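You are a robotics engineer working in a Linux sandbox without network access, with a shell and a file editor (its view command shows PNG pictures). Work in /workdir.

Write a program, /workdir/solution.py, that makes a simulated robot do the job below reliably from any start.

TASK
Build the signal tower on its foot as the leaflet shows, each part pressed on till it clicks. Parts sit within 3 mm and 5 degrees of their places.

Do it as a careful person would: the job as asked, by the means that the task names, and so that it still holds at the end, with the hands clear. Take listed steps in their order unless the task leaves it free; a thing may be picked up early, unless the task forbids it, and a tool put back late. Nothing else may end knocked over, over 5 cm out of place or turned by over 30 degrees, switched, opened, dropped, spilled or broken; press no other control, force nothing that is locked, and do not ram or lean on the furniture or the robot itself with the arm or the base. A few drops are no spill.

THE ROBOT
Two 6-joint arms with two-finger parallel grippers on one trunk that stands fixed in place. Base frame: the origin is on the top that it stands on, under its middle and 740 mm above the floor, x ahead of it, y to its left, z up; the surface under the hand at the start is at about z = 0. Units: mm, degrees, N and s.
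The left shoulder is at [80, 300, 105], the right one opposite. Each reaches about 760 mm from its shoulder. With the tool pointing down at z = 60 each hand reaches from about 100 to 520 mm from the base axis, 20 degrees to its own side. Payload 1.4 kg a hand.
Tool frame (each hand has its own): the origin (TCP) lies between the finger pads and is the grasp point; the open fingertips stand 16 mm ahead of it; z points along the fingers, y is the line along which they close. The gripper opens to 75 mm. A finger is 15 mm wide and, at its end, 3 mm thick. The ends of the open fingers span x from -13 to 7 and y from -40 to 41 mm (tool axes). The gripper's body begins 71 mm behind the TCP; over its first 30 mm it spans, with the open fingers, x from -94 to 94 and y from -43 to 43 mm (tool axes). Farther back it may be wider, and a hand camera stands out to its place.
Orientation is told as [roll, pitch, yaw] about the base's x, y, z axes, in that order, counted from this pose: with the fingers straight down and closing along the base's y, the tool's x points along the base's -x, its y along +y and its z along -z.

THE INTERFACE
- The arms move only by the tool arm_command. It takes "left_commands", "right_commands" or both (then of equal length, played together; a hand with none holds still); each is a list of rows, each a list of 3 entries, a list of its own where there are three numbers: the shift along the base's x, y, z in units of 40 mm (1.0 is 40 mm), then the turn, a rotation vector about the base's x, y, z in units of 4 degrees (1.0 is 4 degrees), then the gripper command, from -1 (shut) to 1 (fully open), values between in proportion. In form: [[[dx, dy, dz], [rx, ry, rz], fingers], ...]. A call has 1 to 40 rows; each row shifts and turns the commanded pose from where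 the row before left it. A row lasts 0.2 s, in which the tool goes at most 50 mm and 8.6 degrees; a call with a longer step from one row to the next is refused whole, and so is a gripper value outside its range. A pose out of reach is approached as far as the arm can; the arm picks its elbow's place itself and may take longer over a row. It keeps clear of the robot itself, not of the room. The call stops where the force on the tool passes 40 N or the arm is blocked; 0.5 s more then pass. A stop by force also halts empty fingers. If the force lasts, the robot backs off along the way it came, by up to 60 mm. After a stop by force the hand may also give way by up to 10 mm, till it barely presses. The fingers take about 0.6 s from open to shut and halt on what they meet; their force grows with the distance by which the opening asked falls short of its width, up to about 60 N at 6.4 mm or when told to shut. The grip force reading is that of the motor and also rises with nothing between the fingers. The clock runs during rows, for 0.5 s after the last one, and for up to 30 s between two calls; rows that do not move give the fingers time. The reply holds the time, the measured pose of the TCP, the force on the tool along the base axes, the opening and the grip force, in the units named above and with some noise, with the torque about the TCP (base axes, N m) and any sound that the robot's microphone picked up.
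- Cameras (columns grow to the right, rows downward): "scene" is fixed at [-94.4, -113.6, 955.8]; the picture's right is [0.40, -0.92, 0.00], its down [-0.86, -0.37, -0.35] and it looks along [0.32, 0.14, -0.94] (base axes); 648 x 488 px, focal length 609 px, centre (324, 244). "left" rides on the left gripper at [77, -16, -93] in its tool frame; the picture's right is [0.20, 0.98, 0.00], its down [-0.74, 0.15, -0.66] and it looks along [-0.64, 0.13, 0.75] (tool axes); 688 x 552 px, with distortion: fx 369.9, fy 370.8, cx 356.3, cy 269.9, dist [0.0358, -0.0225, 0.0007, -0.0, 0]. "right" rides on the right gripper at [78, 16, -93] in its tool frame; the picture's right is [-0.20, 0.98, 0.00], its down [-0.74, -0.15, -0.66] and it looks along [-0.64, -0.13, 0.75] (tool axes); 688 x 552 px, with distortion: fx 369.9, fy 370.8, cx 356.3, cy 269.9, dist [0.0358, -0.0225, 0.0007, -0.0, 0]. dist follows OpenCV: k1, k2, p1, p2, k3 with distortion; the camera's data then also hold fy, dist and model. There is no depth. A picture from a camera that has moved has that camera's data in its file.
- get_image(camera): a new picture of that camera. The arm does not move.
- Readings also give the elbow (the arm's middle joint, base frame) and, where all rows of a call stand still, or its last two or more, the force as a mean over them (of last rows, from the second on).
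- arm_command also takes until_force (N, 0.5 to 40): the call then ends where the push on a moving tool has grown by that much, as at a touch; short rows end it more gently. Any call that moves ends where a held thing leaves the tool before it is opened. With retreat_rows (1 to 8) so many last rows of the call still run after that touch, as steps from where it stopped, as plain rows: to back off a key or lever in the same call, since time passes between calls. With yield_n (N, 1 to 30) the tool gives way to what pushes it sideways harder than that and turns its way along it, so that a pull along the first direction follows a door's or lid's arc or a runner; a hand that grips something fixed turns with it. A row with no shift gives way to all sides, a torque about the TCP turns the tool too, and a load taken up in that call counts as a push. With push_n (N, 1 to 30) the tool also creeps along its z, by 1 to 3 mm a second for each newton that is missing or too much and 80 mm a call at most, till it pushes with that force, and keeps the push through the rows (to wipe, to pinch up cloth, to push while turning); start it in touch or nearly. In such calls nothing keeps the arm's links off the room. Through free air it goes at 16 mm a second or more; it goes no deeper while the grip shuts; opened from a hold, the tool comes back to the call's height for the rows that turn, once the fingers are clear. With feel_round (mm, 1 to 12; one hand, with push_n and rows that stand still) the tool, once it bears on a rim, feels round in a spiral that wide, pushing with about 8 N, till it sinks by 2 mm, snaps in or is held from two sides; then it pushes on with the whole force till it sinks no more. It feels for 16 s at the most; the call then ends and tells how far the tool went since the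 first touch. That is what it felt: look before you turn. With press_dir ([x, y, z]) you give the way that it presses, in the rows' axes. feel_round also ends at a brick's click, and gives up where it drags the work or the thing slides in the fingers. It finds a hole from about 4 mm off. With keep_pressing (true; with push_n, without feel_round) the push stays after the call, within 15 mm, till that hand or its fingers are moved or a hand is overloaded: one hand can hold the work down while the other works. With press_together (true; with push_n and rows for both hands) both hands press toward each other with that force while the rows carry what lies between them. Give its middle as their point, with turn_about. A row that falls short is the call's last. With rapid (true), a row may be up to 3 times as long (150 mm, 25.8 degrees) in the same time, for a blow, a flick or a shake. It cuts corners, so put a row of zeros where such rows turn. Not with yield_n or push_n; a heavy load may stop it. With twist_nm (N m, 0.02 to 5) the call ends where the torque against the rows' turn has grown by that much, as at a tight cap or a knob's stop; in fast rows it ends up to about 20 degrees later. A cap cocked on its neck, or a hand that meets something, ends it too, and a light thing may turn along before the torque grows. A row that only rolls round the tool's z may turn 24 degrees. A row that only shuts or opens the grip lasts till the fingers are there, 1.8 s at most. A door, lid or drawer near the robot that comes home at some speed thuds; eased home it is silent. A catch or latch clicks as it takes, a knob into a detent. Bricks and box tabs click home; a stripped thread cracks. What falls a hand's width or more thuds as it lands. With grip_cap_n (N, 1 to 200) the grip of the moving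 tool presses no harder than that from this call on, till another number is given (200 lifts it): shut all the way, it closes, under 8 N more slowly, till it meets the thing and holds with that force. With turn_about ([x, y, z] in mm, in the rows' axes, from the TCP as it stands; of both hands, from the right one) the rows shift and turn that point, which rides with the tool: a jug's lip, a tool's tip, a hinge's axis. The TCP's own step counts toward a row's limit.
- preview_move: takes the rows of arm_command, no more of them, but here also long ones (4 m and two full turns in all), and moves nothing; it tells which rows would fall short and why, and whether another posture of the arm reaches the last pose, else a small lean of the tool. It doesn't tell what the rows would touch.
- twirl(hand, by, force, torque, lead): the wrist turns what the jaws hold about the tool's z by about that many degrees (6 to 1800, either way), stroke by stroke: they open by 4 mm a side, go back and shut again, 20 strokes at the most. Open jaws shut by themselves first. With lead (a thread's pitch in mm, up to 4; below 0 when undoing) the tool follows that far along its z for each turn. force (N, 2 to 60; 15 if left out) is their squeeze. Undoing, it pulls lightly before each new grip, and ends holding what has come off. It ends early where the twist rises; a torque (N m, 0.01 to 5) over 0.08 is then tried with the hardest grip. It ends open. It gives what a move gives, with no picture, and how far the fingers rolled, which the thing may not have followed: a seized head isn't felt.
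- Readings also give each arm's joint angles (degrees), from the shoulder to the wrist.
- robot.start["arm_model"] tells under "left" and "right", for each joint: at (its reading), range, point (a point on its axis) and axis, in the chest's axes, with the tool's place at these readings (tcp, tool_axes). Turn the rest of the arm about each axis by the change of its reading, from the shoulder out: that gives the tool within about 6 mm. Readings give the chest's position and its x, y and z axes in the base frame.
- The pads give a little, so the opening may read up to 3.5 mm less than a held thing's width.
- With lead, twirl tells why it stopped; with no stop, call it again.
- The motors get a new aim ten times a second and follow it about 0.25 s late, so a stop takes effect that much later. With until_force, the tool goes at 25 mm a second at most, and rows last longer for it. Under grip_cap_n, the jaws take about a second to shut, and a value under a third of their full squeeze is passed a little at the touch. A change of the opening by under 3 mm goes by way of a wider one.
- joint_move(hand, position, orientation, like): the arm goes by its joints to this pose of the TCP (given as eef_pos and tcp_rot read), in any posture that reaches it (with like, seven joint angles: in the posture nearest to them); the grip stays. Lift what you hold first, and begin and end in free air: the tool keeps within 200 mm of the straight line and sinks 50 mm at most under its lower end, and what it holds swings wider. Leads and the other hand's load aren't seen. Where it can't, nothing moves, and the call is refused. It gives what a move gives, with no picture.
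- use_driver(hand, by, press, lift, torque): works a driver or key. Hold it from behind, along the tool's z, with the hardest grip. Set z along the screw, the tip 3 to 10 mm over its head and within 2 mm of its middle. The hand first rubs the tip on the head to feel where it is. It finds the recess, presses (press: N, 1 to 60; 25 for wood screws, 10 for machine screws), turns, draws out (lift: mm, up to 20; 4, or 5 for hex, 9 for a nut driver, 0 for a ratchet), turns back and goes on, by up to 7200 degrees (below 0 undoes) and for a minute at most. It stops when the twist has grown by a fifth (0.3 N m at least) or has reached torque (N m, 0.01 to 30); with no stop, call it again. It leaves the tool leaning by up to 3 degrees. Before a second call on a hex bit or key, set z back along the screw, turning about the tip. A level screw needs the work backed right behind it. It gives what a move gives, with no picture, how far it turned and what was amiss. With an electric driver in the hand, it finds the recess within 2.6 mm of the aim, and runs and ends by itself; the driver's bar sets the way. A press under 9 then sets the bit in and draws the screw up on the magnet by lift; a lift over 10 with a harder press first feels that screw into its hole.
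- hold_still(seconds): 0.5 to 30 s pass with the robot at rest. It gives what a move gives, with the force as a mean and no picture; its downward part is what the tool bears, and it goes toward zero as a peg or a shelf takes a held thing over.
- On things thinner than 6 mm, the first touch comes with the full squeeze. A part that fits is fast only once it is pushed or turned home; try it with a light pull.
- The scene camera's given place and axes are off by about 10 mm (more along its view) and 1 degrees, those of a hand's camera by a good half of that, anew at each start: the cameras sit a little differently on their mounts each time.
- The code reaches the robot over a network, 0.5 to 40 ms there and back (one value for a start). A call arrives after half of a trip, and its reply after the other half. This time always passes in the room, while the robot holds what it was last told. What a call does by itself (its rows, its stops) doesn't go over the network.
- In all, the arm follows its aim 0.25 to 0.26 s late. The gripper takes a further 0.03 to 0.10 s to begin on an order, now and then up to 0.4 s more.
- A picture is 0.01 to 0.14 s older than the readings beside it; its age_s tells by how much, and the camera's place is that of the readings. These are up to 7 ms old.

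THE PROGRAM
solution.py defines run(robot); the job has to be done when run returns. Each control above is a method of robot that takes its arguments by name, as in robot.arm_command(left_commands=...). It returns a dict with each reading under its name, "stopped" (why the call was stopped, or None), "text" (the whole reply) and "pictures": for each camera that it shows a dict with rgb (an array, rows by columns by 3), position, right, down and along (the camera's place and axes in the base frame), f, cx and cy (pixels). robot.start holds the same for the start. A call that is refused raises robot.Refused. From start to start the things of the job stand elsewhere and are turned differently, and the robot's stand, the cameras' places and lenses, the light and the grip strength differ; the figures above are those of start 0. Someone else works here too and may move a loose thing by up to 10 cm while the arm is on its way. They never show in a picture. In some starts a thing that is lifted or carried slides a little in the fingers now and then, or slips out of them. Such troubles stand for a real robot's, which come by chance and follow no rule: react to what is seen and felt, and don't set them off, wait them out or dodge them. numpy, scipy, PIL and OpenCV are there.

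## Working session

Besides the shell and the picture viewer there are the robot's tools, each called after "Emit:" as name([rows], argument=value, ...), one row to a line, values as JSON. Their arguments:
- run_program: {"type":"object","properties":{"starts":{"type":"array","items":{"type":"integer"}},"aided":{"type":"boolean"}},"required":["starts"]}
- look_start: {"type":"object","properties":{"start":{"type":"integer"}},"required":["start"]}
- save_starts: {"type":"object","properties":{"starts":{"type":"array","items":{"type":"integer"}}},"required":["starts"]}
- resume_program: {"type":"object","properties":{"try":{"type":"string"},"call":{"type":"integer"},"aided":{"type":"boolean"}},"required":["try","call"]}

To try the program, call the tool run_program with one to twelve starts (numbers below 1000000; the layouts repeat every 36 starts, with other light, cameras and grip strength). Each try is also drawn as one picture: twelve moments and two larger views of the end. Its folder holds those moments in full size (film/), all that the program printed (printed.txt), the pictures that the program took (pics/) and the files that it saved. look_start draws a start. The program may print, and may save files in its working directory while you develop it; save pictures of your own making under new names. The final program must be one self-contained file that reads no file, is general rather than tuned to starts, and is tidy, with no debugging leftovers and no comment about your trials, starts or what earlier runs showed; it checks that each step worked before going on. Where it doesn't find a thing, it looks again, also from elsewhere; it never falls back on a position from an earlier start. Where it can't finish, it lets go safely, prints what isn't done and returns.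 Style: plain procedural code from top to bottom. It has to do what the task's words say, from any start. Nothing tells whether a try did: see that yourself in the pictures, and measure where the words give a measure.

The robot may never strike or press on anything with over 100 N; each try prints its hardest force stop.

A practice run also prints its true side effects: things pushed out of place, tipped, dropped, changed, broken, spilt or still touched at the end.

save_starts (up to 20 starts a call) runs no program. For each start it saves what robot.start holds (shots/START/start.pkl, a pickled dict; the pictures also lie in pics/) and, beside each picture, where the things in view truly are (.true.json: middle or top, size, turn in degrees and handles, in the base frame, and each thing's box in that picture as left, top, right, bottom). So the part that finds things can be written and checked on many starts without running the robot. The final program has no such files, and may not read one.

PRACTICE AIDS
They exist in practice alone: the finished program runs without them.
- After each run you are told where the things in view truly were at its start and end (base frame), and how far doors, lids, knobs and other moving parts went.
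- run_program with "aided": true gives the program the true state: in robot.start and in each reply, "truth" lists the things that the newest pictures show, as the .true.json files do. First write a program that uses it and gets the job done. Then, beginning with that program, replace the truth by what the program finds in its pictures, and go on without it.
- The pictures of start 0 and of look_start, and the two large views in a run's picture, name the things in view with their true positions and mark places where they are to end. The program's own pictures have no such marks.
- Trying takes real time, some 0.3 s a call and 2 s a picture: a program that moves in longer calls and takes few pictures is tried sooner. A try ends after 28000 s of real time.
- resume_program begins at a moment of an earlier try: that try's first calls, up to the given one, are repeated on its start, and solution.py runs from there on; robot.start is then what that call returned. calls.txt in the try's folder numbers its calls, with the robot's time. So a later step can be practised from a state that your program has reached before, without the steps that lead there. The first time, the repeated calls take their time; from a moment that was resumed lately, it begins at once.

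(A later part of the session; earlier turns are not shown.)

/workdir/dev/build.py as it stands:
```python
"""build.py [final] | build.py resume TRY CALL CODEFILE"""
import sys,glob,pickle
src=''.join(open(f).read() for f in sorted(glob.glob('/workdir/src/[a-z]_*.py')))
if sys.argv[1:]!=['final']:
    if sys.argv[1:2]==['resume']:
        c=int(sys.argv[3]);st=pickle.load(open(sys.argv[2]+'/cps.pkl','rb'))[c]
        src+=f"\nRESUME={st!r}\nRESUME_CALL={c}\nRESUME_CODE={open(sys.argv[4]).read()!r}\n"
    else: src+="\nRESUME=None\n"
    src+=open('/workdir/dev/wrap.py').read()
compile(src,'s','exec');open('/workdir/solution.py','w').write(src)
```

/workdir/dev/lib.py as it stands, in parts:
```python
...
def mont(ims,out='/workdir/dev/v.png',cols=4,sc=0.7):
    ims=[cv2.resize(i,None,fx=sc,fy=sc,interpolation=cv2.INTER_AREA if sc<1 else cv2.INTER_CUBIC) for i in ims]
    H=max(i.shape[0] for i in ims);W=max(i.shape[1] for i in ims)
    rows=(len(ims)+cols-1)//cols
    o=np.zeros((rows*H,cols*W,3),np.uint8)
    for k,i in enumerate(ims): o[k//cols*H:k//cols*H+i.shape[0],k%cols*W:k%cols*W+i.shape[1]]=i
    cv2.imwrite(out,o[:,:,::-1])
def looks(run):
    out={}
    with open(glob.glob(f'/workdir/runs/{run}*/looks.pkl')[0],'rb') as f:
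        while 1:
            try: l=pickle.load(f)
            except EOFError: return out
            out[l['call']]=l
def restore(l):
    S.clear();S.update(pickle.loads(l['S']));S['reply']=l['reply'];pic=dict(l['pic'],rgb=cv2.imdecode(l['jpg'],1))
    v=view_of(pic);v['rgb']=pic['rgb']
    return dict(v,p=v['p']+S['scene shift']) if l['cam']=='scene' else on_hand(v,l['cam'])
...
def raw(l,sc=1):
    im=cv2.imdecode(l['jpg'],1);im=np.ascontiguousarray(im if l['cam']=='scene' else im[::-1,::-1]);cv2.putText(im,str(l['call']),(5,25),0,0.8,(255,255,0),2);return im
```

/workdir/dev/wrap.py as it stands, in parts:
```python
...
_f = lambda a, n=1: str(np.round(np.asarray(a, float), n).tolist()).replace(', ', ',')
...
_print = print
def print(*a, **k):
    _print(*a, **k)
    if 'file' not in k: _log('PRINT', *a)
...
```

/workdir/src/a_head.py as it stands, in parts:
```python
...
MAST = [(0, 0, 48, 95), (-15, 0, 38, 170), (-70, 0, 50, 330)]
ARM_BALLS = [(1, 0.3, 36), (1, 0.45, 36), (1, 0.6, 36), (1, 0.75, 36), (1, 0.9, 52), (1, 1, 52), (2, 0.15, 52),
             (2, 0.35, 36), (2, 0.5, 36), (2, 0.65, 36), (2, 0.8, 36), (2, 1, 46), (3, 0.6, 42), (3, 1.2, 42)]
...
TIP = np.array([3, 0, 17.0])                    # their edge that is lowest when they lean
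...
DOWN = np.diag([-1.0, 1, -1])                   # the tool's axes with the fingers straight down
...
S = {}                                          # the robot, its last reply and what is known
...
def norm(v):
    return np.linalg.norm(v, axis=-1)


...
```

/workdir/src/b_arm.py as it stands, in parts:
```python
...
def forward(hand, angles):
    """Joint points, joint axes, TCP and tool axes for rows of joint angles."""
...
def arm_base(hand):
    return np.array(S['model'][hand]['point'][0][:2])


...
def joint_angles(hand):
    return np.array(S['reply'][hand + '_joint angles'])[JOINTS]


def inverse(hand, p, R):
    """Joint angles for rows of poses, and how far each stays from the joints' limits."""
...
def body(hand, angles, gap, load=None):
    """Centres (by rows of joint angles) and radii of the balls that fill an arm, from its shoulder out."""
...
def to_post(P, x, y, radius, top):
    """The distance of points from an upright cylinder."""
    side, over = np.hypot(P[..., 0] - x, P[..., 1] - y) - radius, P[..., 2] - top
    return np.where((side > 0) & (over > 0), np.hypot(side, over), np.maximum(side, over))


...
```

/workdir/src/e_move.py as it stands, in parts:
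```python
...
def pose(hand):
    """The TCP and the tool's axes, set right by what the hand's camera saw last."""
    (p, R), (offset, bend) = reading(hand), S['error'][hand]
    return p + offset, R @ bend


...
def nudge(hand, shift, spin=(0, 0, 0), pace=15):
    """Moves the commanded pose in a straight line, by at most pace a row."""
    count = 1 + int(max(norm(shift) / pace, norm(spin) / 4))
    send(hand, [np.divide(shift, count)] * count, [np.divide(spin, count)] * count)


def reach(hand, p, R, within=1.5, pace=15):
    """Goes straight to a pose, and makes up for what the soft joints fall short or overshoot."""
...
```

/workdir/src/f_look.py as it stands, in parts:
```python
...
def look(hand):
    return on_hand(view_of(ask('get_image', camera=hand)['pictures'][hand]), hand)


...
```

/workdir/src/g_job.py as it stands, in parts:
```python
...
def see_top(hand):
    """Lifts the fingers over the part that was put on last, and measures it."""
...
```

```bash
cd /workdir; cut -c1-200 runs/018_start6/log.txt | sed -n '/^\[262\]/,$p' | grep -v -e TRAVEL -e PARK -e ' note ' | sed 's/mv l /l/; s/mv r /r/; s/  */ /g' | awk 'NR<45 || NR>112'
```

```text
[262] l3 [-0.3,-0.7,-21.8] > [275.8,-80.7,212.5] [0.2,-31.6,-60.3] F [2.6,-3.5,2.4] g 48.2
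[263] pic left ('red lamp ', [280.0, -80.0, 158.0], 139.0, 0) ('red lens', [281.0, -80.0, 201.0], 182.0, 1)
[263] locate (4, 2) share 0.83 11.9 d [-0.0,-0.0,-0.0] tilt [0.0,-0.0]
[263] held [3.6,0.1,25.8] [-28.6,0.0]
[263] locate (4, 1.5) share 0.86 11.5 d [-0.4,0.4,1.0] tilt [0.1,-0.1]
[263] tower err [-2.9,11.5,-6.3] bend [0.1,1.4,-0.1] off [0.1,0.3,32.1] tilt [-0.1,0.2]
[264] l3 [-0.1,-0.3,-19.1] > [275.7,-81.4,193.1] [0.2,-31.6,-60.3] F [1.3,-2.0,1.5] g 48.2
[265] pic left ('red lamp ', [280.0, -80.0, 158.0], 139.0, 0) ('red lens', [281.0, -81.0, 182.0], 163.0, 1)
[265] locate (4, 2) share 0.85 12.0 d [-0.1,0.1,0.0] tilt [0.0,-0.0]
[265] held [3.7,0.1,25.6] [-28.7,0.0]
[265] locate (4, 1.5) share 0.86 10.1 d [-0.3,-0.3,-0.5] tilt [0.0,0.2]
[265] tower err [-2.6,11.6,-5.8] bend [-0.0,1.5,0.0] off [0.2,-0.1,13.2] tilt [-0.1,-0.0]
[266] l1 [-0.2,0.1,-5.7] > [275.9,-81.6,187.6] [0.2,-31.6,-60.3] F [1.7,-2.9,1.3] g 48.2
[267] pic left ('red lamp ', [280.0, -80.0, 158.0], 139.0, 0) ('red lens', [281.0, -81.0, 176.0], 157.0, 1)
[267] locate (4, 2) share 0.83 11.8 d [-0.0,0.0,0.0] tilt [0.0,-0.0]
[267] held [3.7,0.1,25.6] [-28.7,0.1]
[267] locate (4, 1.5) share 0.90 9.3 d [0.2,-0.1,0.2] tilt [0.0,0.0]
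[267] tower err [-2.8,11.7,-6.0] bend [-0.0,1.5,0.0] off [0.2,-0.2,7.6] tilt [-0.1,-0.1]
[268] l3 [0.0,0.0,0.0] > [276.1,-81.9,188.1] [0.2,-31.8,-60.3] F [1.5,-3.4,1.8] g 66.2
[268] SEE_TOP left
[269] l4 [1.5,-2.6,31.1] > [277.0,-85.5,221.2] [0.2,-32.6,-60.5] F [-2.0,3.9,-2.8] g 66.2
[270] l3 [0.0,0.0,0.0] > [276.3,-85.0,218.9] [0.2,-32.0,-60.4] F [2.3,-3.2,1.5] g 33.5
[271] pic left ('red lamp ', [280.0, -80.0, 158.0], 139.0, 0) ('red lens', [280.0, -80.0, 170.0], 152.0, 0)
[271] locate (8, 6) share 0.88 12.1 d [-0.5,1.3,1.3] tilt [-0.6,0.3]
[271] PRESS left
[272] l2 [0.4,2.1,-3.5] > [277.3,-82.3,215.2] [0.1,-31.7,-60.2] F [0.3,-0.4,-0.3] g 33.5
[273] l1 [0.0,0.0,-1.2] > [277.6,-82.0,213.6] [0.1,-31.8,-60.1] F [0.5,-3.2,2.3] g 33.5
[274] l1 [0.0,0.0,-1.2] > [277.7,-82.3,213.5] [0.1,-31.8,-60.1] F [1.3,-2.3,0.5] g 33.5
[275] l1 [0.0,0.0,-1.2] > [277.8,-82.2,212.2] [0.1,-31.9,-60.1] F [2.9,-4.1,4.2] g 33.5
[276] l1 [0.0,0.0,-1.2] > [277.6,-82.3,211.9] [0.1,-32.1,-60.1] F [1.5,-2.6,3.8] g 33.5
[277] l1 [0.0,0.0,-1.2] > [278.6,-83.0,211.7] [0.1,-32.3,-60.1] F [0.3,-1.7,4.0] g 33.5
[278] l1 [0.0,0.0,-1.2] > [278.6,-83.4,210.5] [0.1,-32.4,-60.1] F [0.7,-1.4,2.4] g 33.5 heard: snap, pop
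[278] PRINT [278] heard: snap, pop
[279] l1 [0.0,0.0,-1.2] > [279.3,-84.6,210.5] [0.2,-32.8,-60.1] F [1.3,-2.6,3.9] g 33.5
[280] l1 [0.0,0.0,-1.2] > [279.3,-84.8,210.3] [0.2,-33.1,-60.1] F [1.0,-2.3,4.6] g 33.5
[281] l1 [0.0,0.0,-1.2] > [280.2,-86.2,210.3] [0.2,-33.5,-60.1] F [1.0,-3.0,6.1] g 33.5
[282] l1 [0.0,0.0,-1.2] > [280.7,-87.5,210.2] [0.2,-33.8,-60.2] F [0.9,-2.4,5.8] g 33.5
[283] l1 [0.0,0.0,-1.2] > [281.2,-88.0,210.2] [0.2,-34.2,-60.1] F [0.9,-3.2,6.9] g 33.5
[284] l1 [0.0,0.0,-1.2] > [281.5,-89.0,210.0] [0.2,-34.5,-60.2] F [1.2,-2.0,7.3] g 33.5
[285] l1 [0.0,0.0,-1.2] > [282.9,-90.8,210.0] [0.2,-35.2,-60.1] F [1.9,-1.8,8.4] g 33.5
[286] l1 [0.0,0.0,-1.2] > [283.2,-91.4,209.7] [0.2,-35.5,-60.1] F [0.3,0.6,5.6] g 33.5
[287] l6 [0.0,0.0,30.0] > [277.9,-83.6,231.6] [0.2,-32.5,-60.3] F [-2.4,3.8,-2.9] g 33.5
[287] STEP built 7 clicks 6
[287] SEARCH ['grey buzzer']
[329] r6 [0.0,0.0,30.0] > [269.3,-72.0,260.3] [-1.7,-35.4,46.5] F [-0.5,-0.4,-2.6] g 0.0
[329] STEP built 8 clicks 7
[329] SEARCH ['white cap']
[330] pic scene
[330] PICK right white cap 77.1 35
[331] r14 [-105.8,257.8,-161.8] > [164.0,185.1,100.2] [-0.5,-39.8,77.1] F [0.7,-1.8,0.5] g 74.5
[332] pic right ('red lens', [280.0, -80.0, 169.0], 151.0, 0) ('grey buzz', [280.0, -80.0, 196.0], 183.0, 0)
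[332] locate (36, 6) share 0.83 7.8 d [-4.0,3.0,2.7] tilt [-0.4,-1.1]
[332] see_part white cap [167.1,188.0,0.0] err [5.9,-9.6,-19.6] bend [-0.8,6.3,0.4]
[333] r1 [-5.1,2.2,0.0] > [158.2,186.2,96.6] [-1.3,-40.8,78.0] F [-0.1,-0.7,-0.8] g 74.5
[334] r3 [0.7,1.1,-36.6] > [159.4,187.6,63.0] [-1.2,-41.6,77.8] F [-0.5,-0.4,0.8] g 74.5
[335] r2 [-0.4,-0.2,-2.1] > [159.0,187.8,61.4] [-1.2,-41.6,77.8] F [-0.1,-0.3,1.1] g 74.5
[336] pic right ('red lens', [280.0, -80.0, 169.0], 151.0, 0) ('grey buzz', [280.0, -80.0, 196.0], 183.0, 0)
[336] locate (6, 2) share 0.71 5.7 d [0.7,-0.1,1.0] tilt [-0.1,-0.0]
[336] see_part white cap [167.8,187.9,0.0] err [5.9,-9.6,-20.7] bend [-0.9,6.3,0.4]
[337] r2 [0.6,-0.7,-16.7] > [159.2,187.0,45.0] [-1.2,-41.5,77.7] F [-0.1,-0.3,0.9] g 74.5
[338] pic right ('red lens', [280.0, -80.0, 169.0], 151.0, 0) ('grey buzz', [280.0, -80.0, 196.0], 183.0, 0)
[338] locate (6, 2) share 0.70 5.7 d [0.5,0.2,0.2] tilt [-0.1,-0.2]
[338] see_part white cap [168.3,188.0,0.0] err [5.9,-9.6,-20.8] bend [-0.9,6.5,0.5]
[338] GRASP right white cap [168.3,188.0,0.0]
[339] r1 [0.8,0.3,-5.2] > [160.2,187.8,39.8] [-1.2,-41.5,77.6] F [-0.6,-0.5,0.8] g 74.5
[340] r3 [0.0,0.0,0.0] > [159.8,187.6,38.7] [-1.2,-41.4,77.6] F [0.3,0.8,0.0] g 0.0
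[340] PRINT the fingers did not close on the white cap
[340] BACK_OFF
[341] r3 [0.0,0.0,0.0] > [159.8,188.4,39.4] [-1.2,-41.5,77.7] F [-0.1,-0.3,1.0] g 74.2
[342] r6 [0.0,0.0,50.0] > [159.8,189.0,85.5] [-1.2,-41.5,77.8] F [-0.6,-0.3,-1.8] g 74.2
[342] STEP built 8 clicks 7
[342] SEARCH ['white cap']
[343] pic scene
[343] note
[343] PICK right white cap 77.5 35
[344] r1 [0.3,-1.7,16.6] > [160.2,187.3,101.7] [-1.2,-41.5,77.7] F [0.1,-0.8,-1.9] g 74.2
[345] pic right ('red lens', [280.0, -80.0, 169.0], 151.0, 0) ('grey buzz', [280.0, -80.0, 196.0], 183.0, 0)
[345] locate (36, 6) share 0.28 2.2 d [10.6,18.6,31.5] tilt [0.8,0.5]
[345] PRINT the white cap is not where it was
[345] BACK_OFF
[346] r3 [0.0,0.0,0.0] > [160.2,187.3,102.0] [-1.2,-41.5,77.7] F [-0.8,1.0,-1.0] g 74.2
[347] r6 [0.0,0.0,50.0] > [160.1,187.0,153.4] [-1.2,-41.5,77.8] F [-0.3,-1.1,-1.7] g 74.2
[347] STEP built 8 clicks 7
[347] SEARCH ['white cap']
[348] pic scene
[348] note
[348] PICK right white cap 91.8 35
[349] r4 [28.8,86.4,-51.3] > [188.2,274.7,105.0] [-1.9,-42.0,92.7] F [-2.5,-6.1,-1.6] g 74.2
[350] pic right ('red lens', [280.0, -80.0, 169.0], 151.0, 0) ('grey buzz', [280.0, -80.0, 196.0], 183.0, 0)
[350] locate (36, 6) share 0.84 8.1 d [9.8,-1.9,0.6] tilt [-1.5,0.1]
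[350] see_part white cap [202.1,272.6,0.0] err [5.9,-9.6,-21.2] bend [-2.0,6.4,1.4]
[351] r1 [8.4,-3.1,0.0] > [197.2,271.3,105.2] [-2.8,-41.3,93.6] F [0.4,-0.7,0.0] g 74.2
[352] r3 [-0.6,0.3,-43.7] > [196.9,269.0,57.8] [-2.7,-40.5,93.4] F [2.0,5.0,0.6] g 74.2
[353] r3 [-0.2,1.8,2.6] > [196.1,272.5,63.2] [-3.1,-41.2,93.8] F [-2.0,-4.1,-1.4] g 74.2
[354] pic right ('red lens', [280.0, -80.0, 169.0], 151.0, 0) ('grey buzz', [280.0, -80.0, 196.0], 183.0, 0)
[354] locate (6, 2) share 0.74 6.2 d [-2.3,0.7,0.3] tilt [-0.2,0.1]
[354] see_part white cap [199.6,273.3,0.0] err [5.9,-9.6,-21.6] bend [-2.2,6.3,1.5]
[355] r2 [-2.0,-0.1,-17.6] > [194.6,270.5,45.0] [-3.2,-40.9,93.9] F [0.1,1.2,1.0] g 74.2
[356] pic right ('red lens', [280.0, -80.0, 169.0], 151.0, 0) ('grey buzz', [280.0, -80.0, 196.0], 183.0, 0)
[356] locate (6, 2) share 0.59 5.2 d [-1.1,0.3,1.4] tilt [0.0,-0.5]
[356] see_part white cap [198.5,273.5,0.0] err [5.9,-9.6,-22.8] bend [-2.1,6.8,1.5]
[356] GRASP right white cap [198.5,273.5,0.0]
[357] r1 [-1.6,2.0,-3.2] > [192.5,272.8,40.7] [-3.8,-41.4,94.4] F [1.1,3.7,0.3] g 74.2
[358] r3 [0.0,0.0,0.0] > [193.1,272.6,38.9] [-3.9,-41.6,94.4] F [2.0,2.7,0.8] g 46.4
[359] r5 [0.0,0.0,68.0] > [193.1,273.4,108.7] [-4.2,-42.3,94.7] F [-0.3,-3.7,-1.6] g 46.4
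[360] pic right ('red lens', [280.0, -80.0, 169.0], 151.0, 0) ('grey buzz', [280.0, -80.0, 196.0], 183.0, 0)
[360] locate (4, 2) share 0.68 5.3 d [0.3,1.1,3.3] tilt [0.1,-0.5]
[360] held [-1.1,-0.9,18.5] [-32.1,-0.4]
[360] STEP built 8 clicks 7
[360] MOUNT right 45.5
[361] r17 [71.6,-349.2,167.1] > [264.1,-77.1,276.0] [-3.4,-40.1,47.4] F [0.5,1.2,2.8] g 46.4
[362] pic right ('grey buzz', [280.0, -80.0, 196.0], 183.0, 0) ('white top', [283.0, -80.0, 251.0], 242.0, 1)
[362] locate (4, 2) share 0.60 5.4 d [0.1,0.0,-0.0] tilt [-0.1,-0.1]
[362] locate (16, 12) share 0.77 6.8 d [5.0,2.3,-1.9] tilt [-1.1,-1.5]
[362] held [-4.4,-2.8,22.9] [-30.6,-0.7]
[362] locate (30, 6) share 0.85 11.1 d [-2.0,-0.8,-5.2] tilt [1.8,0.1]
[362] tower err [6.2,-8.9,-17.8] bend [-1.2,5.5,0.8] off [6.4,1.6,37.9] tilt [-2.0,-1.3]
[363] r3 [-5.8,-1.3,-23.2] > [256.2,-78.2,252.8] [-2.6,-37.8,46.9] F [2.0,0.7,0.8] g 46.4
[364] r1 [1.5,-0.1,0.0] > [258.7,-78.2,252.1] [-2.6,-37.9,46.6] F [-1.0,-0.5,-1.5] g 46.4
[365] pic right ('grey buzz', [280.0, -80.0, 196.0], 183.0, 0) ('white top', [276.0, -81.0, 227.0], 217.0, 3)
[365] locate (4, 2) share 0.73 6.9 d [0.1,0.1,-0.1] tilt [-0.0,-0.0]
[365] held [-4.5,-2.8,23.1] [-30.6,-0.7]
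[365] locate (4, 1.5) share 0.76 9.9 d [-0.5,-0.2,0.2] tilt [0.6,-0.0]
[365] tower err [6.3,-8.6,-18.2] bend [-0.8,5.1,0.5] off [0.9,0.4,13.1] tilt [-0.7,-0.1]
[366] r1 [-0.9,-0.4,-5.6] > [257.7,-78.0,245.9] [-2.7,-37.7,46.8] F [1.1,1.4,2.2] g 46.4
[367] r1 [0.0,-0.5,0.5] > [258.2,-78.8,246.5] [-2.6,-37.8,46.6] F [-0.3,0.6,0.5] g 46.4
[368] pic right ('grey buzz', [280.0, -80.0, 196.0], 183.0, 0) ('white top', [276.0, -82.0, 221.0], 212.0, 3)
[368] locate (4, 2) share 0.76 7.0 d [0.0,0.0,-0.0] tilt [0.0,-0.0]
[368] held [-4.5,-2.9,23.1] [-30.6,-0.7]
[368] locate (4, 1.5) share 0.79 9.4 d [0.5,0.1,-0.2] tilt [0.5,0.1]
[368] tower err [5.6,-8.8,-18.1] bend [-0.6,4.7,0.4] off [-0.1,-0.3,7.6] tilt [-1.1,-0.2]
[369] r3 [0.0,0.0,0.0] > [258.8,-78.8,246.5] [-2.5,-37.9,46.4] F [-0.2,1.1,0.5] g 66.2
[369] SEE_TOP right
[370] r3 [8.4,5.0,18.4] > [267.7,-71.7,266.9] [-2.6,-38.5,46.6] F [-1.3,-1.8,-2.4] g 66.2
[371] r3 [0.0,0.0,0.0] > [268.1,-72.5,266.9] [-2.6,-38.5,46.8] F [0.1,-1.6,-1.5] g 0.0
[372] pic right ('grey buzz', [280.0, -80.0, 196.0], 183.0, 0) ('white top', [276.0, -83.0, 216.0], 203.0, 8)
[372] locate (8, 6) share 0.37 3.4 d [-2.6,-3.1,-0.2] tilt [-0.7,-1.2]
[372] PRESS right
[373] r3 [-3.8,-4.9,-7.3] > [262.9,-78.2,258.1] [-2.6,-37.9,46.7] F [0.3,1.9,1.5] g 0.0
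[374] r2 [1.0,0.6,1.1] > [263.7,-77.7,259.4] [-2.6,-38.1,46.7] F [-1.6,-1.1,-2.0] g 0.0
[375] r1 [0.0,0.0,-1.2] > [264.0,-78.0,257.9] [-2.6,-38.0,46.6] F [-0.5,1.5,1.7] g 0.0
[376] r1 [0.0,0.0,-1.2] > [264.6,-78.4,257.1] [-2.6,-38.0,46.6] F [0.0,2.0,0.6] g 0.0
[377] r1 [0.0,0.0,-1.2] > [264.2,-78.1,255.5] [-2.6,-37.9,46.6] F [0.4,-0.1,-0.1] g 0.0
[378] r1 [0.0,0.0,-1.2] > [264.1,-77.7,254.6] [-2.6,-37.9,46.7] F [-0.2,0.7,1.3] g 0.0
[379] r1 [0.0,0.0,-1.2] > [264.4,-78.0,253.4] [-2.6,-37.9,46.6] F [0.1,1.1,2.4] g 0.0
[380] r1 [0.0,0.0,-1.2] > [264.7,-77.1,252.5] [-2.6,-38.2,46.7] F [0.2,0.4,0.1] g 0.0
[381] r1 [0.0,0.0,-1.2] > [265.2,-76.4,252.7] [-2.6,-38.5,46.7] F [0.9,0.8,3.9] g 0.0
[382] r1 [0.0,0.0,-1.2] > [265.0,-76.6,252.5] [-2.6,-38.8,46.7] F [0.2,1.2,5.4] g 0.0
[383] r1 [0.0,0.0,-1.2] > [266.7,-75.7,252.7] [-2.6,-39.3,46.6] F [0.9,1.3,5.2] g 0.0
[384] r1 [0.0,0.0,-1.2] > [267.9,-73.6,252.9] [-2.5,-40.0,46.6] F [0.4,0.3,6.4] g 0.0
[385] r1 [0.0,0.0,-1.2] > [268.5,-72.1,253.0] [-2.5,-40.3,46.7] F [1.2,0.9,6.4] g 0.0
[386] r1 [0.0,0.0,-1.2] > [269.1,-71.9,253.1] [-2.5,-40.6,46.6] F [0.7,0.2,7.7] g 0.0
[387] r1 [0.0,0.0,-1.2] > [270.3,-69.9,253.3] [-2.5,-41.2,46.7] F [0.6,-0.6,8.6] g 0.0
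[388] r1 [0.0,0.0,-1.2] > [271.7,-69.2,253.2] [-2.5,-41.6,46.6] F [0.3,-0.3,9.4] g 0.0
[389] r6 [0.0,0.0,30.0] > [265.6,-76.7,273.2] [-2.7,-38.7,46.7] F [-1.0,-0.7,-2.5] g 0.0
[390] r10 [4.4,-223.3,-83.2] > [269.8,-300.9,190.0] [-0.1,-19.1,0.3] F [0.7,0.6,2.0] g 0.0
```

View /workdir/runs/018_start6/film.png

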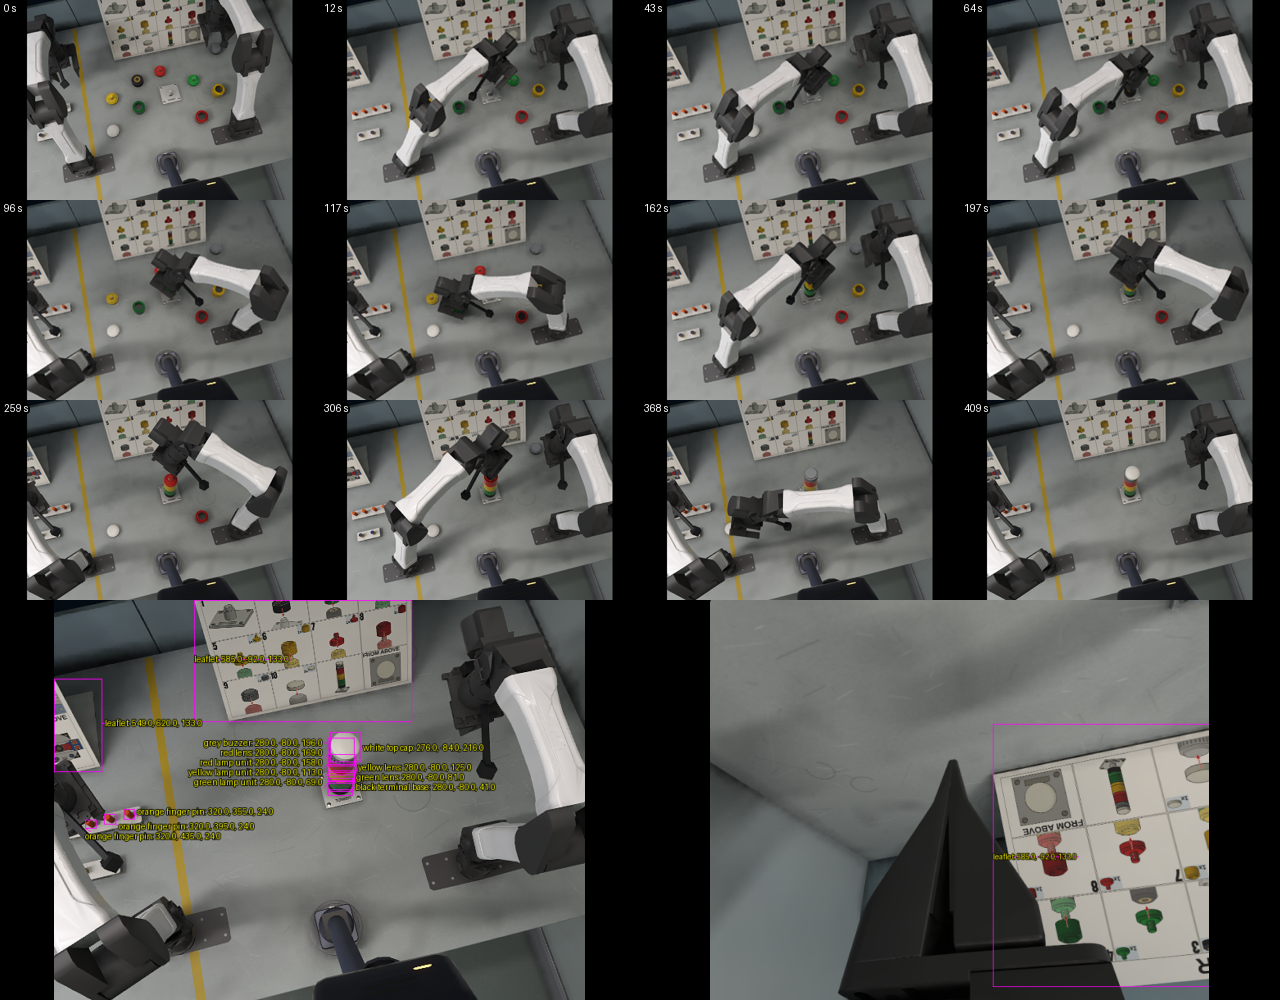

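```bash
cd /workdir; sq(){ cut -c1-200 | grep -v -e PARK | sed 's/mv l /l/; s/mv r /r/; s/  */ /g'; }; cat runs/018_start25/log.txt | sed -n '/^\[113\]/,/^\[131\]/p' | grep -v -e ' pic ' -e locate| sq; echo; cat runs/018_start0/log.txt | grep -n -e 'PICK' -e PRINT -e PUT_ -e MOUNT | sq | tr '\n' '|'; cat runs/018_start0/log.txt | sed -n '/PICK.*buzzer/,$p' | grep -e locate -e note -e PICK -e 'see_part' | sq | head -20
cat > dev/t26.py <<'E'
exec(open('/workdir/dev/lib.py').read())
L=looks('018_start6')
cs=[c for c in L if c>295 and L[c]['cam']!='scene']
print(cs)
mont([raw(L[c])[170:450,230:510] for c in (cs[0],cs[1],cs[2],cs[3],332,338,356,360,362,365,368,372)],cols=4,sc=1.7)
E
python3 dev/t26.py
```

```text
[113] r1 [0.0,0.0,-1.2] > [280.7,-133.7,115.1] [2.0,-18.7,36.8] F [0.9,0.3,2.7] g 32.6 heard: snap
[114] r6 [0.0,0.0,30.0] > [281.2,-133.1,144.4] [1.9,-19.0,36.9] F [-0.1,-0.9,-0.6] g 32.6
[114] STEP built 3 clicks 3
[114] SEARCH ['yellow lamp']
[115] note red lens:0.92[332.0,45.0] yellow lamp:0.84[31.0,99.0] white cap:0.80[369.0,-70.0]
[115] PICK left yellow lamp -113.1 25
[115] TRAVEL left [31.4,99.1,68.0] -113.1 25
[116] r7 [-11.2,-166.9,45.6] > [270.0,-302.1,190.1] [0.1,-19.9,-0.1] F [0.2,0.1,-1.8] g 32.6
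[117] l23 [-231.1,-265.5,-92.5] > [28.7,105.8,97.3] [-0.1,-26.6,-112.6] F [0.5,-1.1,1.6] g 74.9
[118] see_part yellow lamp [29.9,106.3,0.0] err [5.5,0.4,-11.5] bend [1.2,2.0,-0.5]
[119] l1 [-1.1,7.6,0.0] > [26.3,110.8,98.8] [1.7,-27.2,-114.5] F [0.5,-0.7,1.6] g 74.9
[120] l2 [1.3,2.6,-24.4] > [27.0,110.5,93.2] [2.0,-27.6,-114.4] F [-1.1,-6.0,13.2] g 74.9 left hand out of reach, approached as far as the arm can: row 1 (row 1: the arm would meet the robot's 
[120] PRINT [120] left hand out of reach, approached as far as the arm can: row 1 (row 1: the arm would meet the robot's body; short by 5.0 mm and 0.0 degrees)
[120] PRINT something holds the left hand back
[120] BACK_OFF
[121] l3 [0.0,0.0,0.0] > [27.0,110.5,93.2] [2.0,-27.5,-114.4] F [-0.8,-6.0,13.1] g 74.9
[122] l6 [0.0,0.0,50.0] > [27.8,114.3,138.5] [1.9,-27.1,-114.4] F [-0.1,0.4,-1.9] g 74.9
[122] STEP built 3 clicks 3
[122] SEARCH ['yellow lamp']
[123] note red lamp:0.95[377.0,-242.0] yellow lens:0.95[297.0,-282.0] red lens:0.92[332.0,45.0] white cap:0.91[369.0,-70.0]
[123] PICK left yellow lamp -128.8 35
[123] TRAVEL left [29.9,106.3,68.0] -128.8 35
[124] l21 [3.3,-0.1,-45.7] > [30.9,112.9,94.6] [1.6,-37.0,-128.6] F [1.3,-1.9,0.6] g 74.9
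[125] see_part yellow lamp [34.1,107.1,0.0] err [5.5,0.4,-10.3] bend [1.5,1.1,-0.8]
[126] l2 [4.3,2.0,-23.0] > [36.1,115.5,71.2] [2.7,-36.0,-131.0] F [-0.3,-1.7,1.5] g 74.9
[127] see_part yellow lamp [35.0,107.3,0.0] err [5.5,0.4,-10.0] bend [1.5,1.1,-0.8]
[128] l3 [0.0,-0.4,-37.2] > [36.4,117.4,35.8] [1.4,-35.6,-129.7] F [-1.4,-0.2,1.6] g 74.9
[129] see_part yellow lamp [34.8,107.5,0.0] err [5.5,0.4,-10.6] bend [1.6,1.3,-0.9]
[129] GRASP left yellow lamp [34.8,107.5,0.0]
[130] l1 [-0.4,-2.0,-6.2] > [35.1,117.5,34.7] [1.4,-35.9,-129.2] F [-0.8,-0.7,-0.8] g 74.9 left hand out of reach, approached as far as the arm can: row 1 (row 1: the arm would meet the robot's
[130] PRINT [130] left hand out of reach, approached as far as the arm can: row 1 (row 1: the arm would meet the robot's body; short by 6.0 mm and 1.0 degrees)
[131] l3 [0.6,-1.5,-3.6] > [35.2,117.5,34.7] [1.4,-35.9,-129.2] F [1.1,-0.6,0.3] g 74.9

31:[12] PICK left green lamp -2.3 -15|55:[23] PUT_DOWN left [400.0,180.0,0.0] 85.6|74:[32] PICK right red lamp 60.4 10|98:[43] PUT_DOWN right [300.0,-280.0,0.0] 4.8|116:[51] PICK left black base -37.1 20|141:[63] MOUNT left -61.8|185:[82] PICK left green lamp -19.1 20|209:[93] MOUNT left -61.8|248:[111] PICK left green lens 15.1 20|272:[122] MOUNT left -61.8|315:[140] PICK left yellow lamp -155.5 25|339:[151] MOUNT left -61.8|385:[172] PICK right yellow lens 66.9 25|411:[185] MOUNT right 57.3|451:[203] PRINT [203] heard: snap, pop|466:[214] PICK right red lamp 4.9 25|489:[224] MOUNT right 57.3|550:[260] PICK right red lens 22.1 30|573:[270] MOUNT right 57.3|627:[299] PICK right grey buzzer 51.5 35|634:[301] PRINT the grey buzzer is not where it was|[299] PICK right grey buzzer 51.5 35
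[301] locate (36, 6) share 0.74 8.3 d [-0.3,1.1,-2.2] tilt [-0.5,-1.0]
[301] note
[304] note white cap:0.96[119.0,165.0]
[307] note white cap:0.96[119.0,165.0]
[308] note
[312] note white cap:0.97[119.0,165.0]
[313] note
[317] note white cap:0.96[119.0,165.0]
[318] note
[322] note white cap:0.97[119.0,165.0]
[323] note
[327] note white cap:0.96[119.0,165.0]
[328] note
[332] note white cap:0.96[119.0,165.0]
[333] note
[337] note white cap:0.96[119.0,165.0]
[338] note
[342] note white cap:1.01[119.0,165.0]
[343] note
[296, 300, 302, 304, 308, 312, 332, 336, 338, 345, 350, 354, 356, 360, 362, 365, 368, 372]
```

View /workdir/dev/v.png

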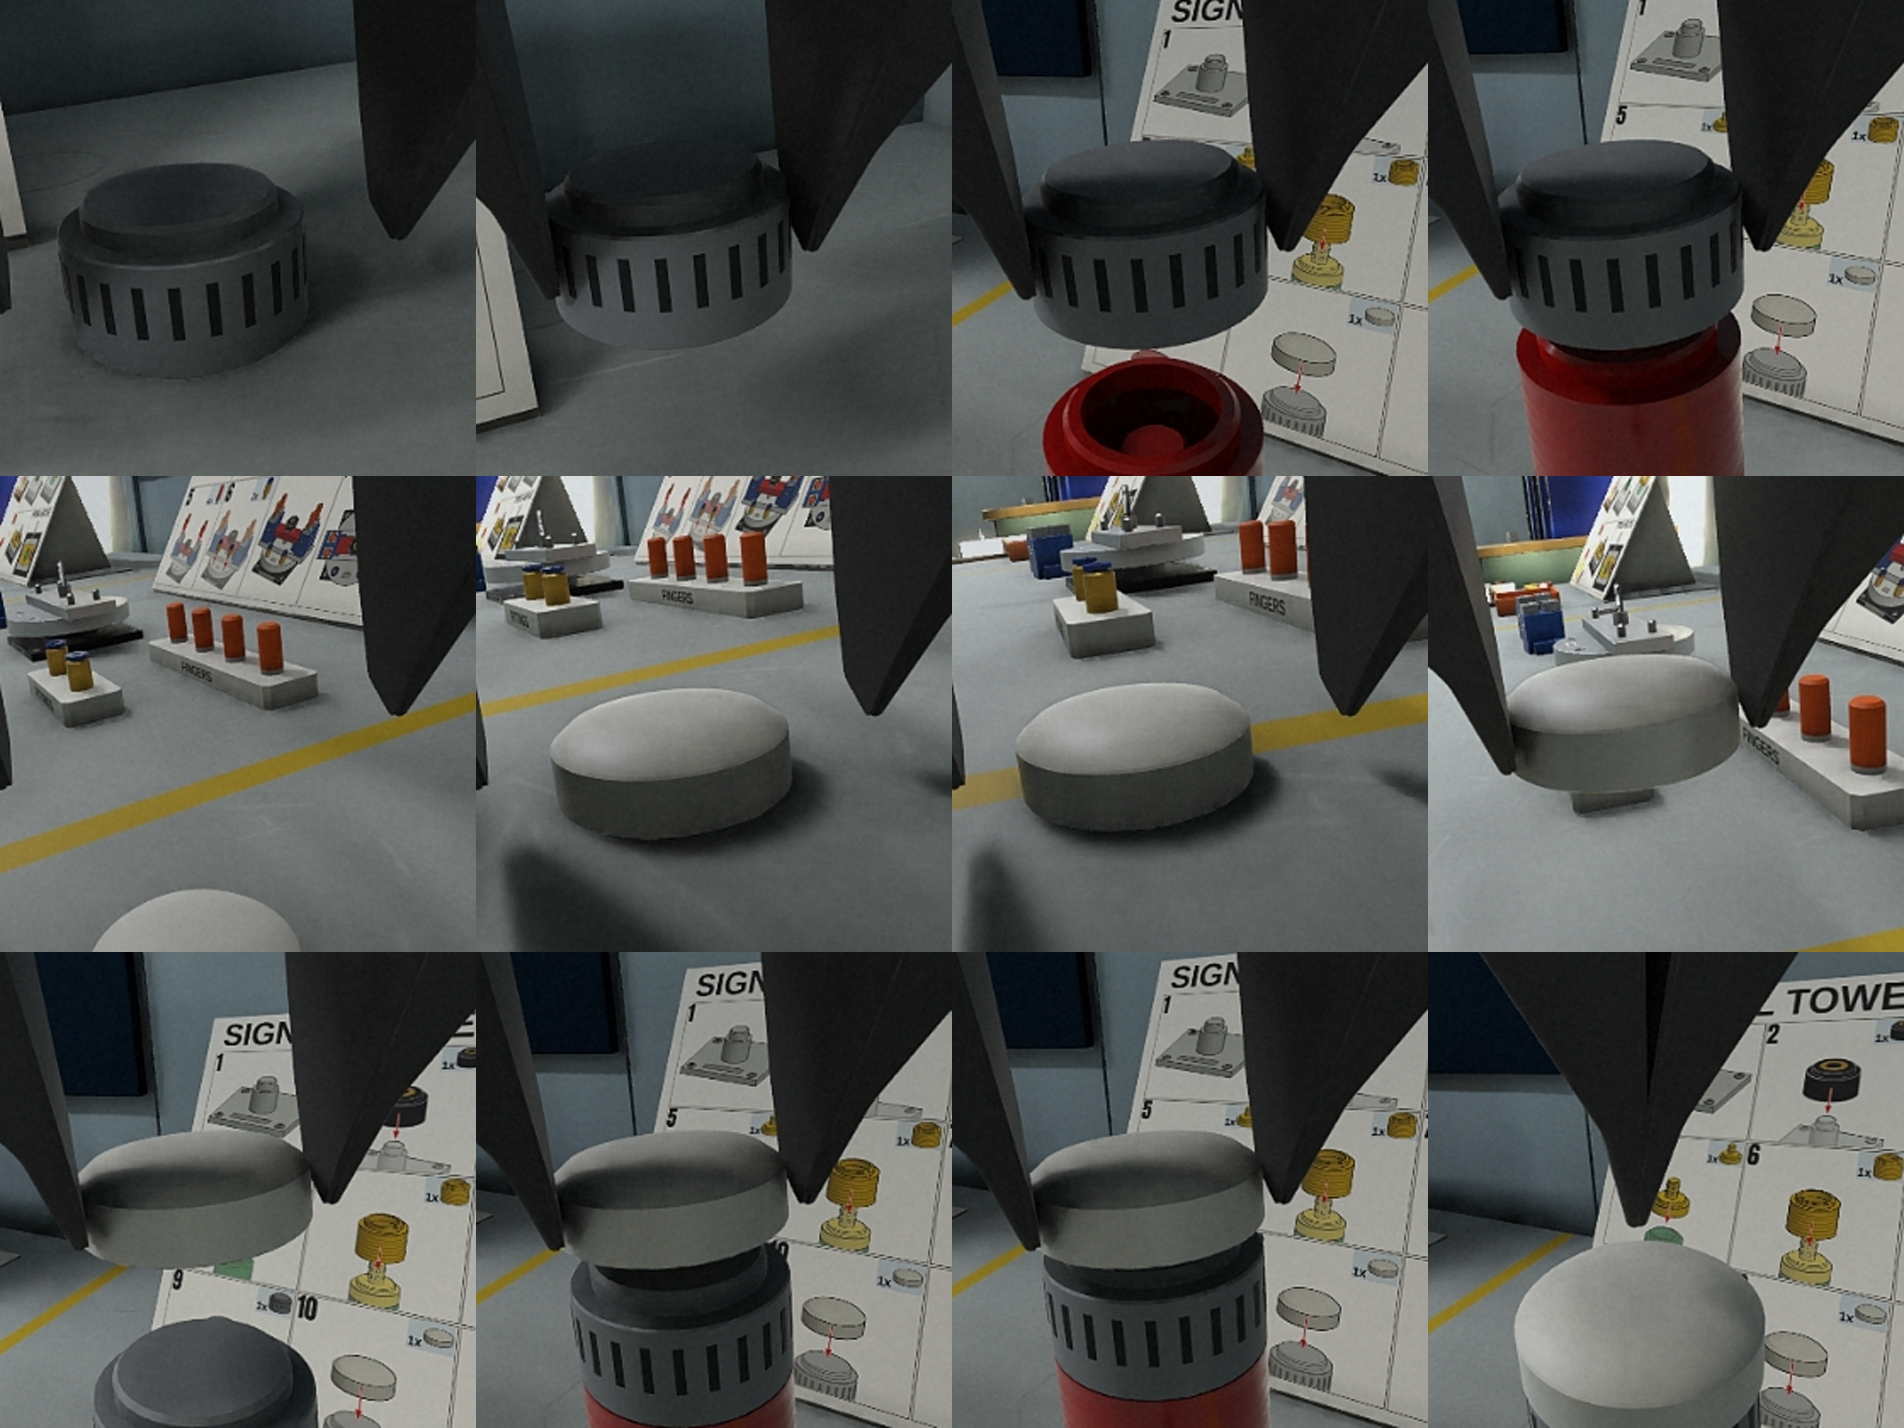

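```bash
cd /workdir; cat > dev/t27.py <<'E'
exec(open('/workdir/dev/lib.py').read())
L=looks('018_start25')
for c,pr in ((118,([27,110.5,93.2],[2,-27.6,-114.4])),(129,([35.1,117.5,34.7],[1.4,-35.9,-129.2]))):
    restore(L[c]);h='left';S['error'][h]=(np.zeros(3),np.eye(3))
    R=Rotation.from_euler('xyz',pr[1],degrees=True).as_matrix()@DOWN
    a,sl=inverse(h,np.array([pr[0]]),R[None]);C,r=body(h,a,75);n=len(ARM_BALLS)
    print(c,a.round(),sl,arm_base(h))
    for nm,d in (('base',to_post(C[0,n:],*arm_base(h),45,150)-r[n:]),('mast',np.min([to_post(C[0,n:],*m) for m in MAST],0)-r[n:]))+tuple((f'link{k}',norm(C[0,n:]-C[0,k])-30-r[n:]) for k in range(6)):
        print(' ',nm,d.min().round(),C[0,n+d.argmin()].round())
    print(forward(h,a)[0][0].round())
print(S['model']['left']['range'])
mont([cv2.imread(f)[:,:,::-1] for f in sorted(glob.glob('runs/018_start25/film/*'))[-4:-2]]+[raw(L[118]),raw(L[129])],cols=2,sc=1)
E
python3 dev/t27.py; grep -h -m3 "would meet" runs/018_start25/printed.txt | head -2
cat > dev/r2.py <<'E'
hand='left'
K=np.array([80,80,80,10,10,10.])
def tap(hand):
    pts,ax,p,R=(a[0] for a in forward(hand,joint_angles(hand)[None]))
    tip=p+R@TIP
    J=np.cross(ax,tip-pts)
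    dq=-J[:,2]/K
    v=dq@J; w=np.degrees(dq@ax)
    s=-1/v[2]
    return v*s, w*s, np.degrees(dq)*s, (dq@np.cross(ax,p-pts))*s
fit=see_top(hand)
top=fit['p']+37*fit['R'][:,2];R=pose(hand)[1]
v,w,dq,vt=tap(hand);_print(v,w,dq)
reach(hand,top-6*v-R@TIP,R,1.2,4)
rows=[]
for i in range(26):
    nudge(hand,vt,w)
    r=S['reply'];_print(i,_f(joint_angles(hand)),_f(r['left_eef_pos']),_f(r['left_force']),_f(r['left_moment'],2),S['clicks'])
    pts,ax,p,R=(a[0] for a in forward(hand,joint_angles(hand)[None]))
    rows.append(np.r_[joint_angles(hand),np.cross(ax,p-pts)@r['left_force']/1000+ax@r['left_moment']])
rows=np.array(rows);e=np.outer(np.arange(26),dq)-rows[:,:6]
_print('K',[round(-np.polyfit(np.radians(e[:,j]),rows[:,6+j],1)[0],1) for j in range(6)])
look(hand)
nudge(hand,-20*vt,-20*w,3)
E
python3 dev/build.py resume runs/018_start6 268 dev/r2.py
```

```text
118 [[ 98. -35. 138.  50.  85. -14.]] [37.42715446] [ 60. 300.]
  base -4.0 [ 61. 233. 143.]
  mast 38.0 [-37.  95. 171.]
  link0 40.0 [ 61. 233. 143.]
  link1 73.0 [ 61. 233. 143.]
  link2 109.0 [ 61. 233. 143.]
  link3 147.0 [ 61. 233. 143.]
  link4 185.0 [ 61. 233. 143.]
  link5 211.0 [ 61. 233. 143.]
[[ 60. 300.  64.]
 [ 57. 280. 105.]
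 [ 79. 430. 321.]
 [ 42. 181. 327.]
 [ 32. 113. 279.]
 [ 32. 132. 230.]]
129 [[ 85. -40. 155.  37.  67. -38.]] [20.39744702] [ 60. 300.]
  base 11.0 [104. 231.  66.]
  mast 33.0 [ 56.  66. 120.]
  link0 92.0 [104. 231.  66.]
  link1 120.0 [ 74. 172. 202.]
  link2 146.0 [ 74. 172. 202.]
  link3 177.0 [ 74. 172. 202.]
  link4 209.0 [ 74. 172. 202.]
  link5 232.0 [ 74. 172. 202.]
[[ 60. 300.  64.]
 [ 62. 280. 105.]
 [ 47. 450. 306.]
 [ 68. 203. 260.]
 [ 74. 133. 214.]
 [ 59. 151. 167.]]
[[-148.0, 173.0], [-88.0, 118.0], [0.0, 0.0], [2.0, 175.0], [-88.0, 88.0], [2.0, 178.0], [-118.0, 118.0]]
[120] left hand out of reach, approached as far as the arm can: row 1 (row 1: the arm would meet the robot's body; short by 5.0 mm and 0.0 degrees)
[130] left hand out of reach, approached as far as the arm can: row 1 (row 1: the arm would meet the robot's body; short by 6.0 mm and 1.0 degrees)
```

Emit:
resume_program(try="018_start6", call=268, aided=true)

```text
start 6: the program ran to its end; ended at 317 s after 34 calls; force stops 0; side effects: st red lens is still touched; picture: runs/019_start6/film.png
truly, at the start (base frame, mm): black terminal base middle [367.0, 41.0, 15.0], turned 36.0 degrees; green lamp unit middle [313.0, -193.0, 19.0], turned -72.0 degrees; green lens middle [246.0, 60.0, 19.0], turned 9.0 degrees; yellow lamp unit middle [315.0, 161.0, 19.0], turned 117.0 degrees; yellow lens middle [239.0, -276.0, 19.0], turned 159.0 degrees; red lamp unit middle [390.0, -64.0, 19.0], turned 102.0 degrees; red lens middle [146.0, -176.0, 19.0], turned 25.0 degrees; grey buzzer middle [433.0, -329.0, 14.0], turned 9.0 degrees; white top cap middle [179.0, 181.0, 9.0], turned 164.0 degrees; orange finger pin middle [320.0, 355.0, 24.0], turned -90.0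 degrees; orange finger pin middle [320.0, 395.0, 24.0], turned -90.0 degrees; orange finger pin middle [320.0, 435.0, 24.0], turned -90.0 degrees; brass air fitting middle [225.0, 458.0, 20.0], turned -90.0 degrees; leaflet middle [585.0, -92.0, 133.0], turned -91.0 degrees; leaflet middle [549.0, 620.0, 133.0], turned -90.0 degrees
truly, at the end (base frame, mm): black terminal base middle [280.0, -80.0, 41.0], turned 17.0 degrees; green lamp unit middle [280.0, -80.0, 69.0], turned -57.0 degrees; green lens middle [280.0, -80.0, 81.0], turned -11.0 degrees; yellow lamp unit middle [280.0, -80.0, 113.0], turned 85.0 degrees; yellow lens middle [280.0, -80.0, 125.0], turned -131.0 degrees; red lamp unit middle [280.0, -80.0, 157.0], turned 168.0 degrees; red lens middle [280.0, -80.0, 169.0], turned 43.0 degrees; grey buzzer middle [433.0, -329.0, 14.0], turned 9.0 degrees; white top cap middle [179.0, 181.0, 9.0], turned 164.0 degrees; leaflet middle [585.0, -92.0, 133.0], turned -91.0 degrees
3,90.3,0.3] [278.6,-86.1,216.8] [-1.2,2.9,-1.7] [0.02,0.0,-0.01] 6
1 [60.5,22.2,60.3,65.9,90.3,0.3] [278.6,-85.4,213.4] [0.3,1.2,-0.8] [0.0,0.0,0.0] 6
2 [60.5,22.3,59.7,66.1,90.3,0.3] [279.4,-86.2,215.1] [-1.6,3.3,-2.4] [-0.04,0.02,-0.01] 6
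3 [60.5,22.7,59.3,66.5,90.3,0.3] [279.1,-86.3,214.4] [-0.1,1.0,0.0] [0.03,-0.01,0.03] 6
4 [60.5,22.7,59.6,66.5,90.3,0.3] [279.1,-85.3,212.9] [0.8,-1.6,1.0] [-0.04,0.0,0.04] 6
5 [60.5,22.9,59.5,66.7,90.3,0.3] [279.0,-85.6,211.8] [1.5,-3.4,5.2] [0.05,0.03,0.0] 6
6 [60.6,23.1,59.1,67.1,90.3,0.3] [278.3,-85.2,211.7] [-2.1,3.4,-3.0] [-0.02,-0.06,0.01] 6
7 [60.5,23.0,59.4,66.7,90.3,0.3] [278.9,-85.7,211.4] [0.4,-2.2,4.4] [0.01,0.04,0.01] 6
8 [60.5,22.9,59.5,66.7,90.3,0.3] [278.7,-85.6,211.2] [1.2,-3.0,4.9] [0.03,0.01,-0.02] 6
9 [60.5,23.1,59.5,66.9,90.3,0.3] [279.0,-85.3,210.3] [-1.7,2.4,-1.5] [-0.01,0.0,-0.01] 7
10 [60.5,23.0,59.6,66.7,90.3,0.3] [279.1,-85.8,210.2] [0.2,-1.3,4.9] [0.01,0.02,0.01] 7
11 [60.5,23.1,59.5,66.8,90.3,0.3] [279.2,-85.4,210.0] [-2.5,3.2,0.5] [0.02,-0.05,0.02] 7
12 [60.5,22.9,59.8,66.5,90.3,0.3] [279.3,-85.7,209.9] [0.1,-1.8,6.8] [0.0,0.01,-0.01] 7
13 [60.4,23.1,59.7,66.6,90.3,0.3] [279.5,-85.3,209.2] [-2.3,3.4,3.2] [-0.01,-0.07,0.07] 7
14 [60.4,23.1,59.7,66.6,90.3,0.3] [279.6,-85.2,209.2] [-1.9,2.0,5.4] [0.04,-0.05,0.02] 7
[290] heard: pop
15 [60.4,23.1,59.8,66.4,90.3,0.3] [279.6,-85.8,209.0] [-0.2,-0.1,7.5] [0.07,0.0,0.02] 6
16 [60.4,23.0,60.1,65.7,90.2,0.3] [280.9,-87.5,209.0] [-2.6,3.5,4.7] [0.02,-0.04,0.03] 6
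17 [60.4,23.0,60.2,65.3,90.2,0.3] [281.2,-88.5,208.8] [-2.3,2.8,6.5] [0.0,-0.05,0.03] 6
18 [60.6,23.4,59.6,65.5,90.4,0.3] [281.1,-90.2,208.7] [-1.7,3.5,5.8] [0.0,0.0,0.0] 6
19 [60.5,23.3,59.9,65.0,90.3,0.3] [282.3,-90.8,208.6] [-0.6,1.3,8.9] [0.01,-0.02,0.06] 6
20 [60.4,23.3,60.0,64.8,90.3,0.3] [283.1,-91.4,208.5] [0.5,-0.7,12.0] [0.01,0.02,0.03] 6
21 [60.3,23.3,60.1,64.7,90.3,0.3] [283.5,-91.4,208.6] [0.4,-1.0,13.0] [0.06,0.02,0.03] 6
22 [60.5,23.4,59.9,64.7,90.4,0.3] [282.7,-92.2,208.4] [-1.5,2.6,9.3] [-0.03,-0.01,-0.04] 6
23 [60.4,23.4,60.0,64.5,90.3,0.3] [284.1,-92.4,208.1] [-1.9,2.6,10.0] [0.0,-0.02,0.02] 6
[299] heard: pop
24 [60.4,23.3,60.3,64.0,90.3,0.3] [284.6,-93.4,208.0] [-0.7,0.2,12.9] [0.0,-0.03,-0.01] 5
25 [60.5,23.9,59.3,64.8,90.3,0.3] [283.7,-94.0,207.8] [-0.8,1.9,11.0] [0.0,-0.02,-0.03] 5
K [np.float64(-42.9), np.float64(336.5), np.float64(108.2), np.float64(9.9), np.float64(11.8), np.float64(-16.1)]
[302] heard: pop, snap
END built 7 clicks 5 calls 302 pics 2 real 48 cpu 1
```

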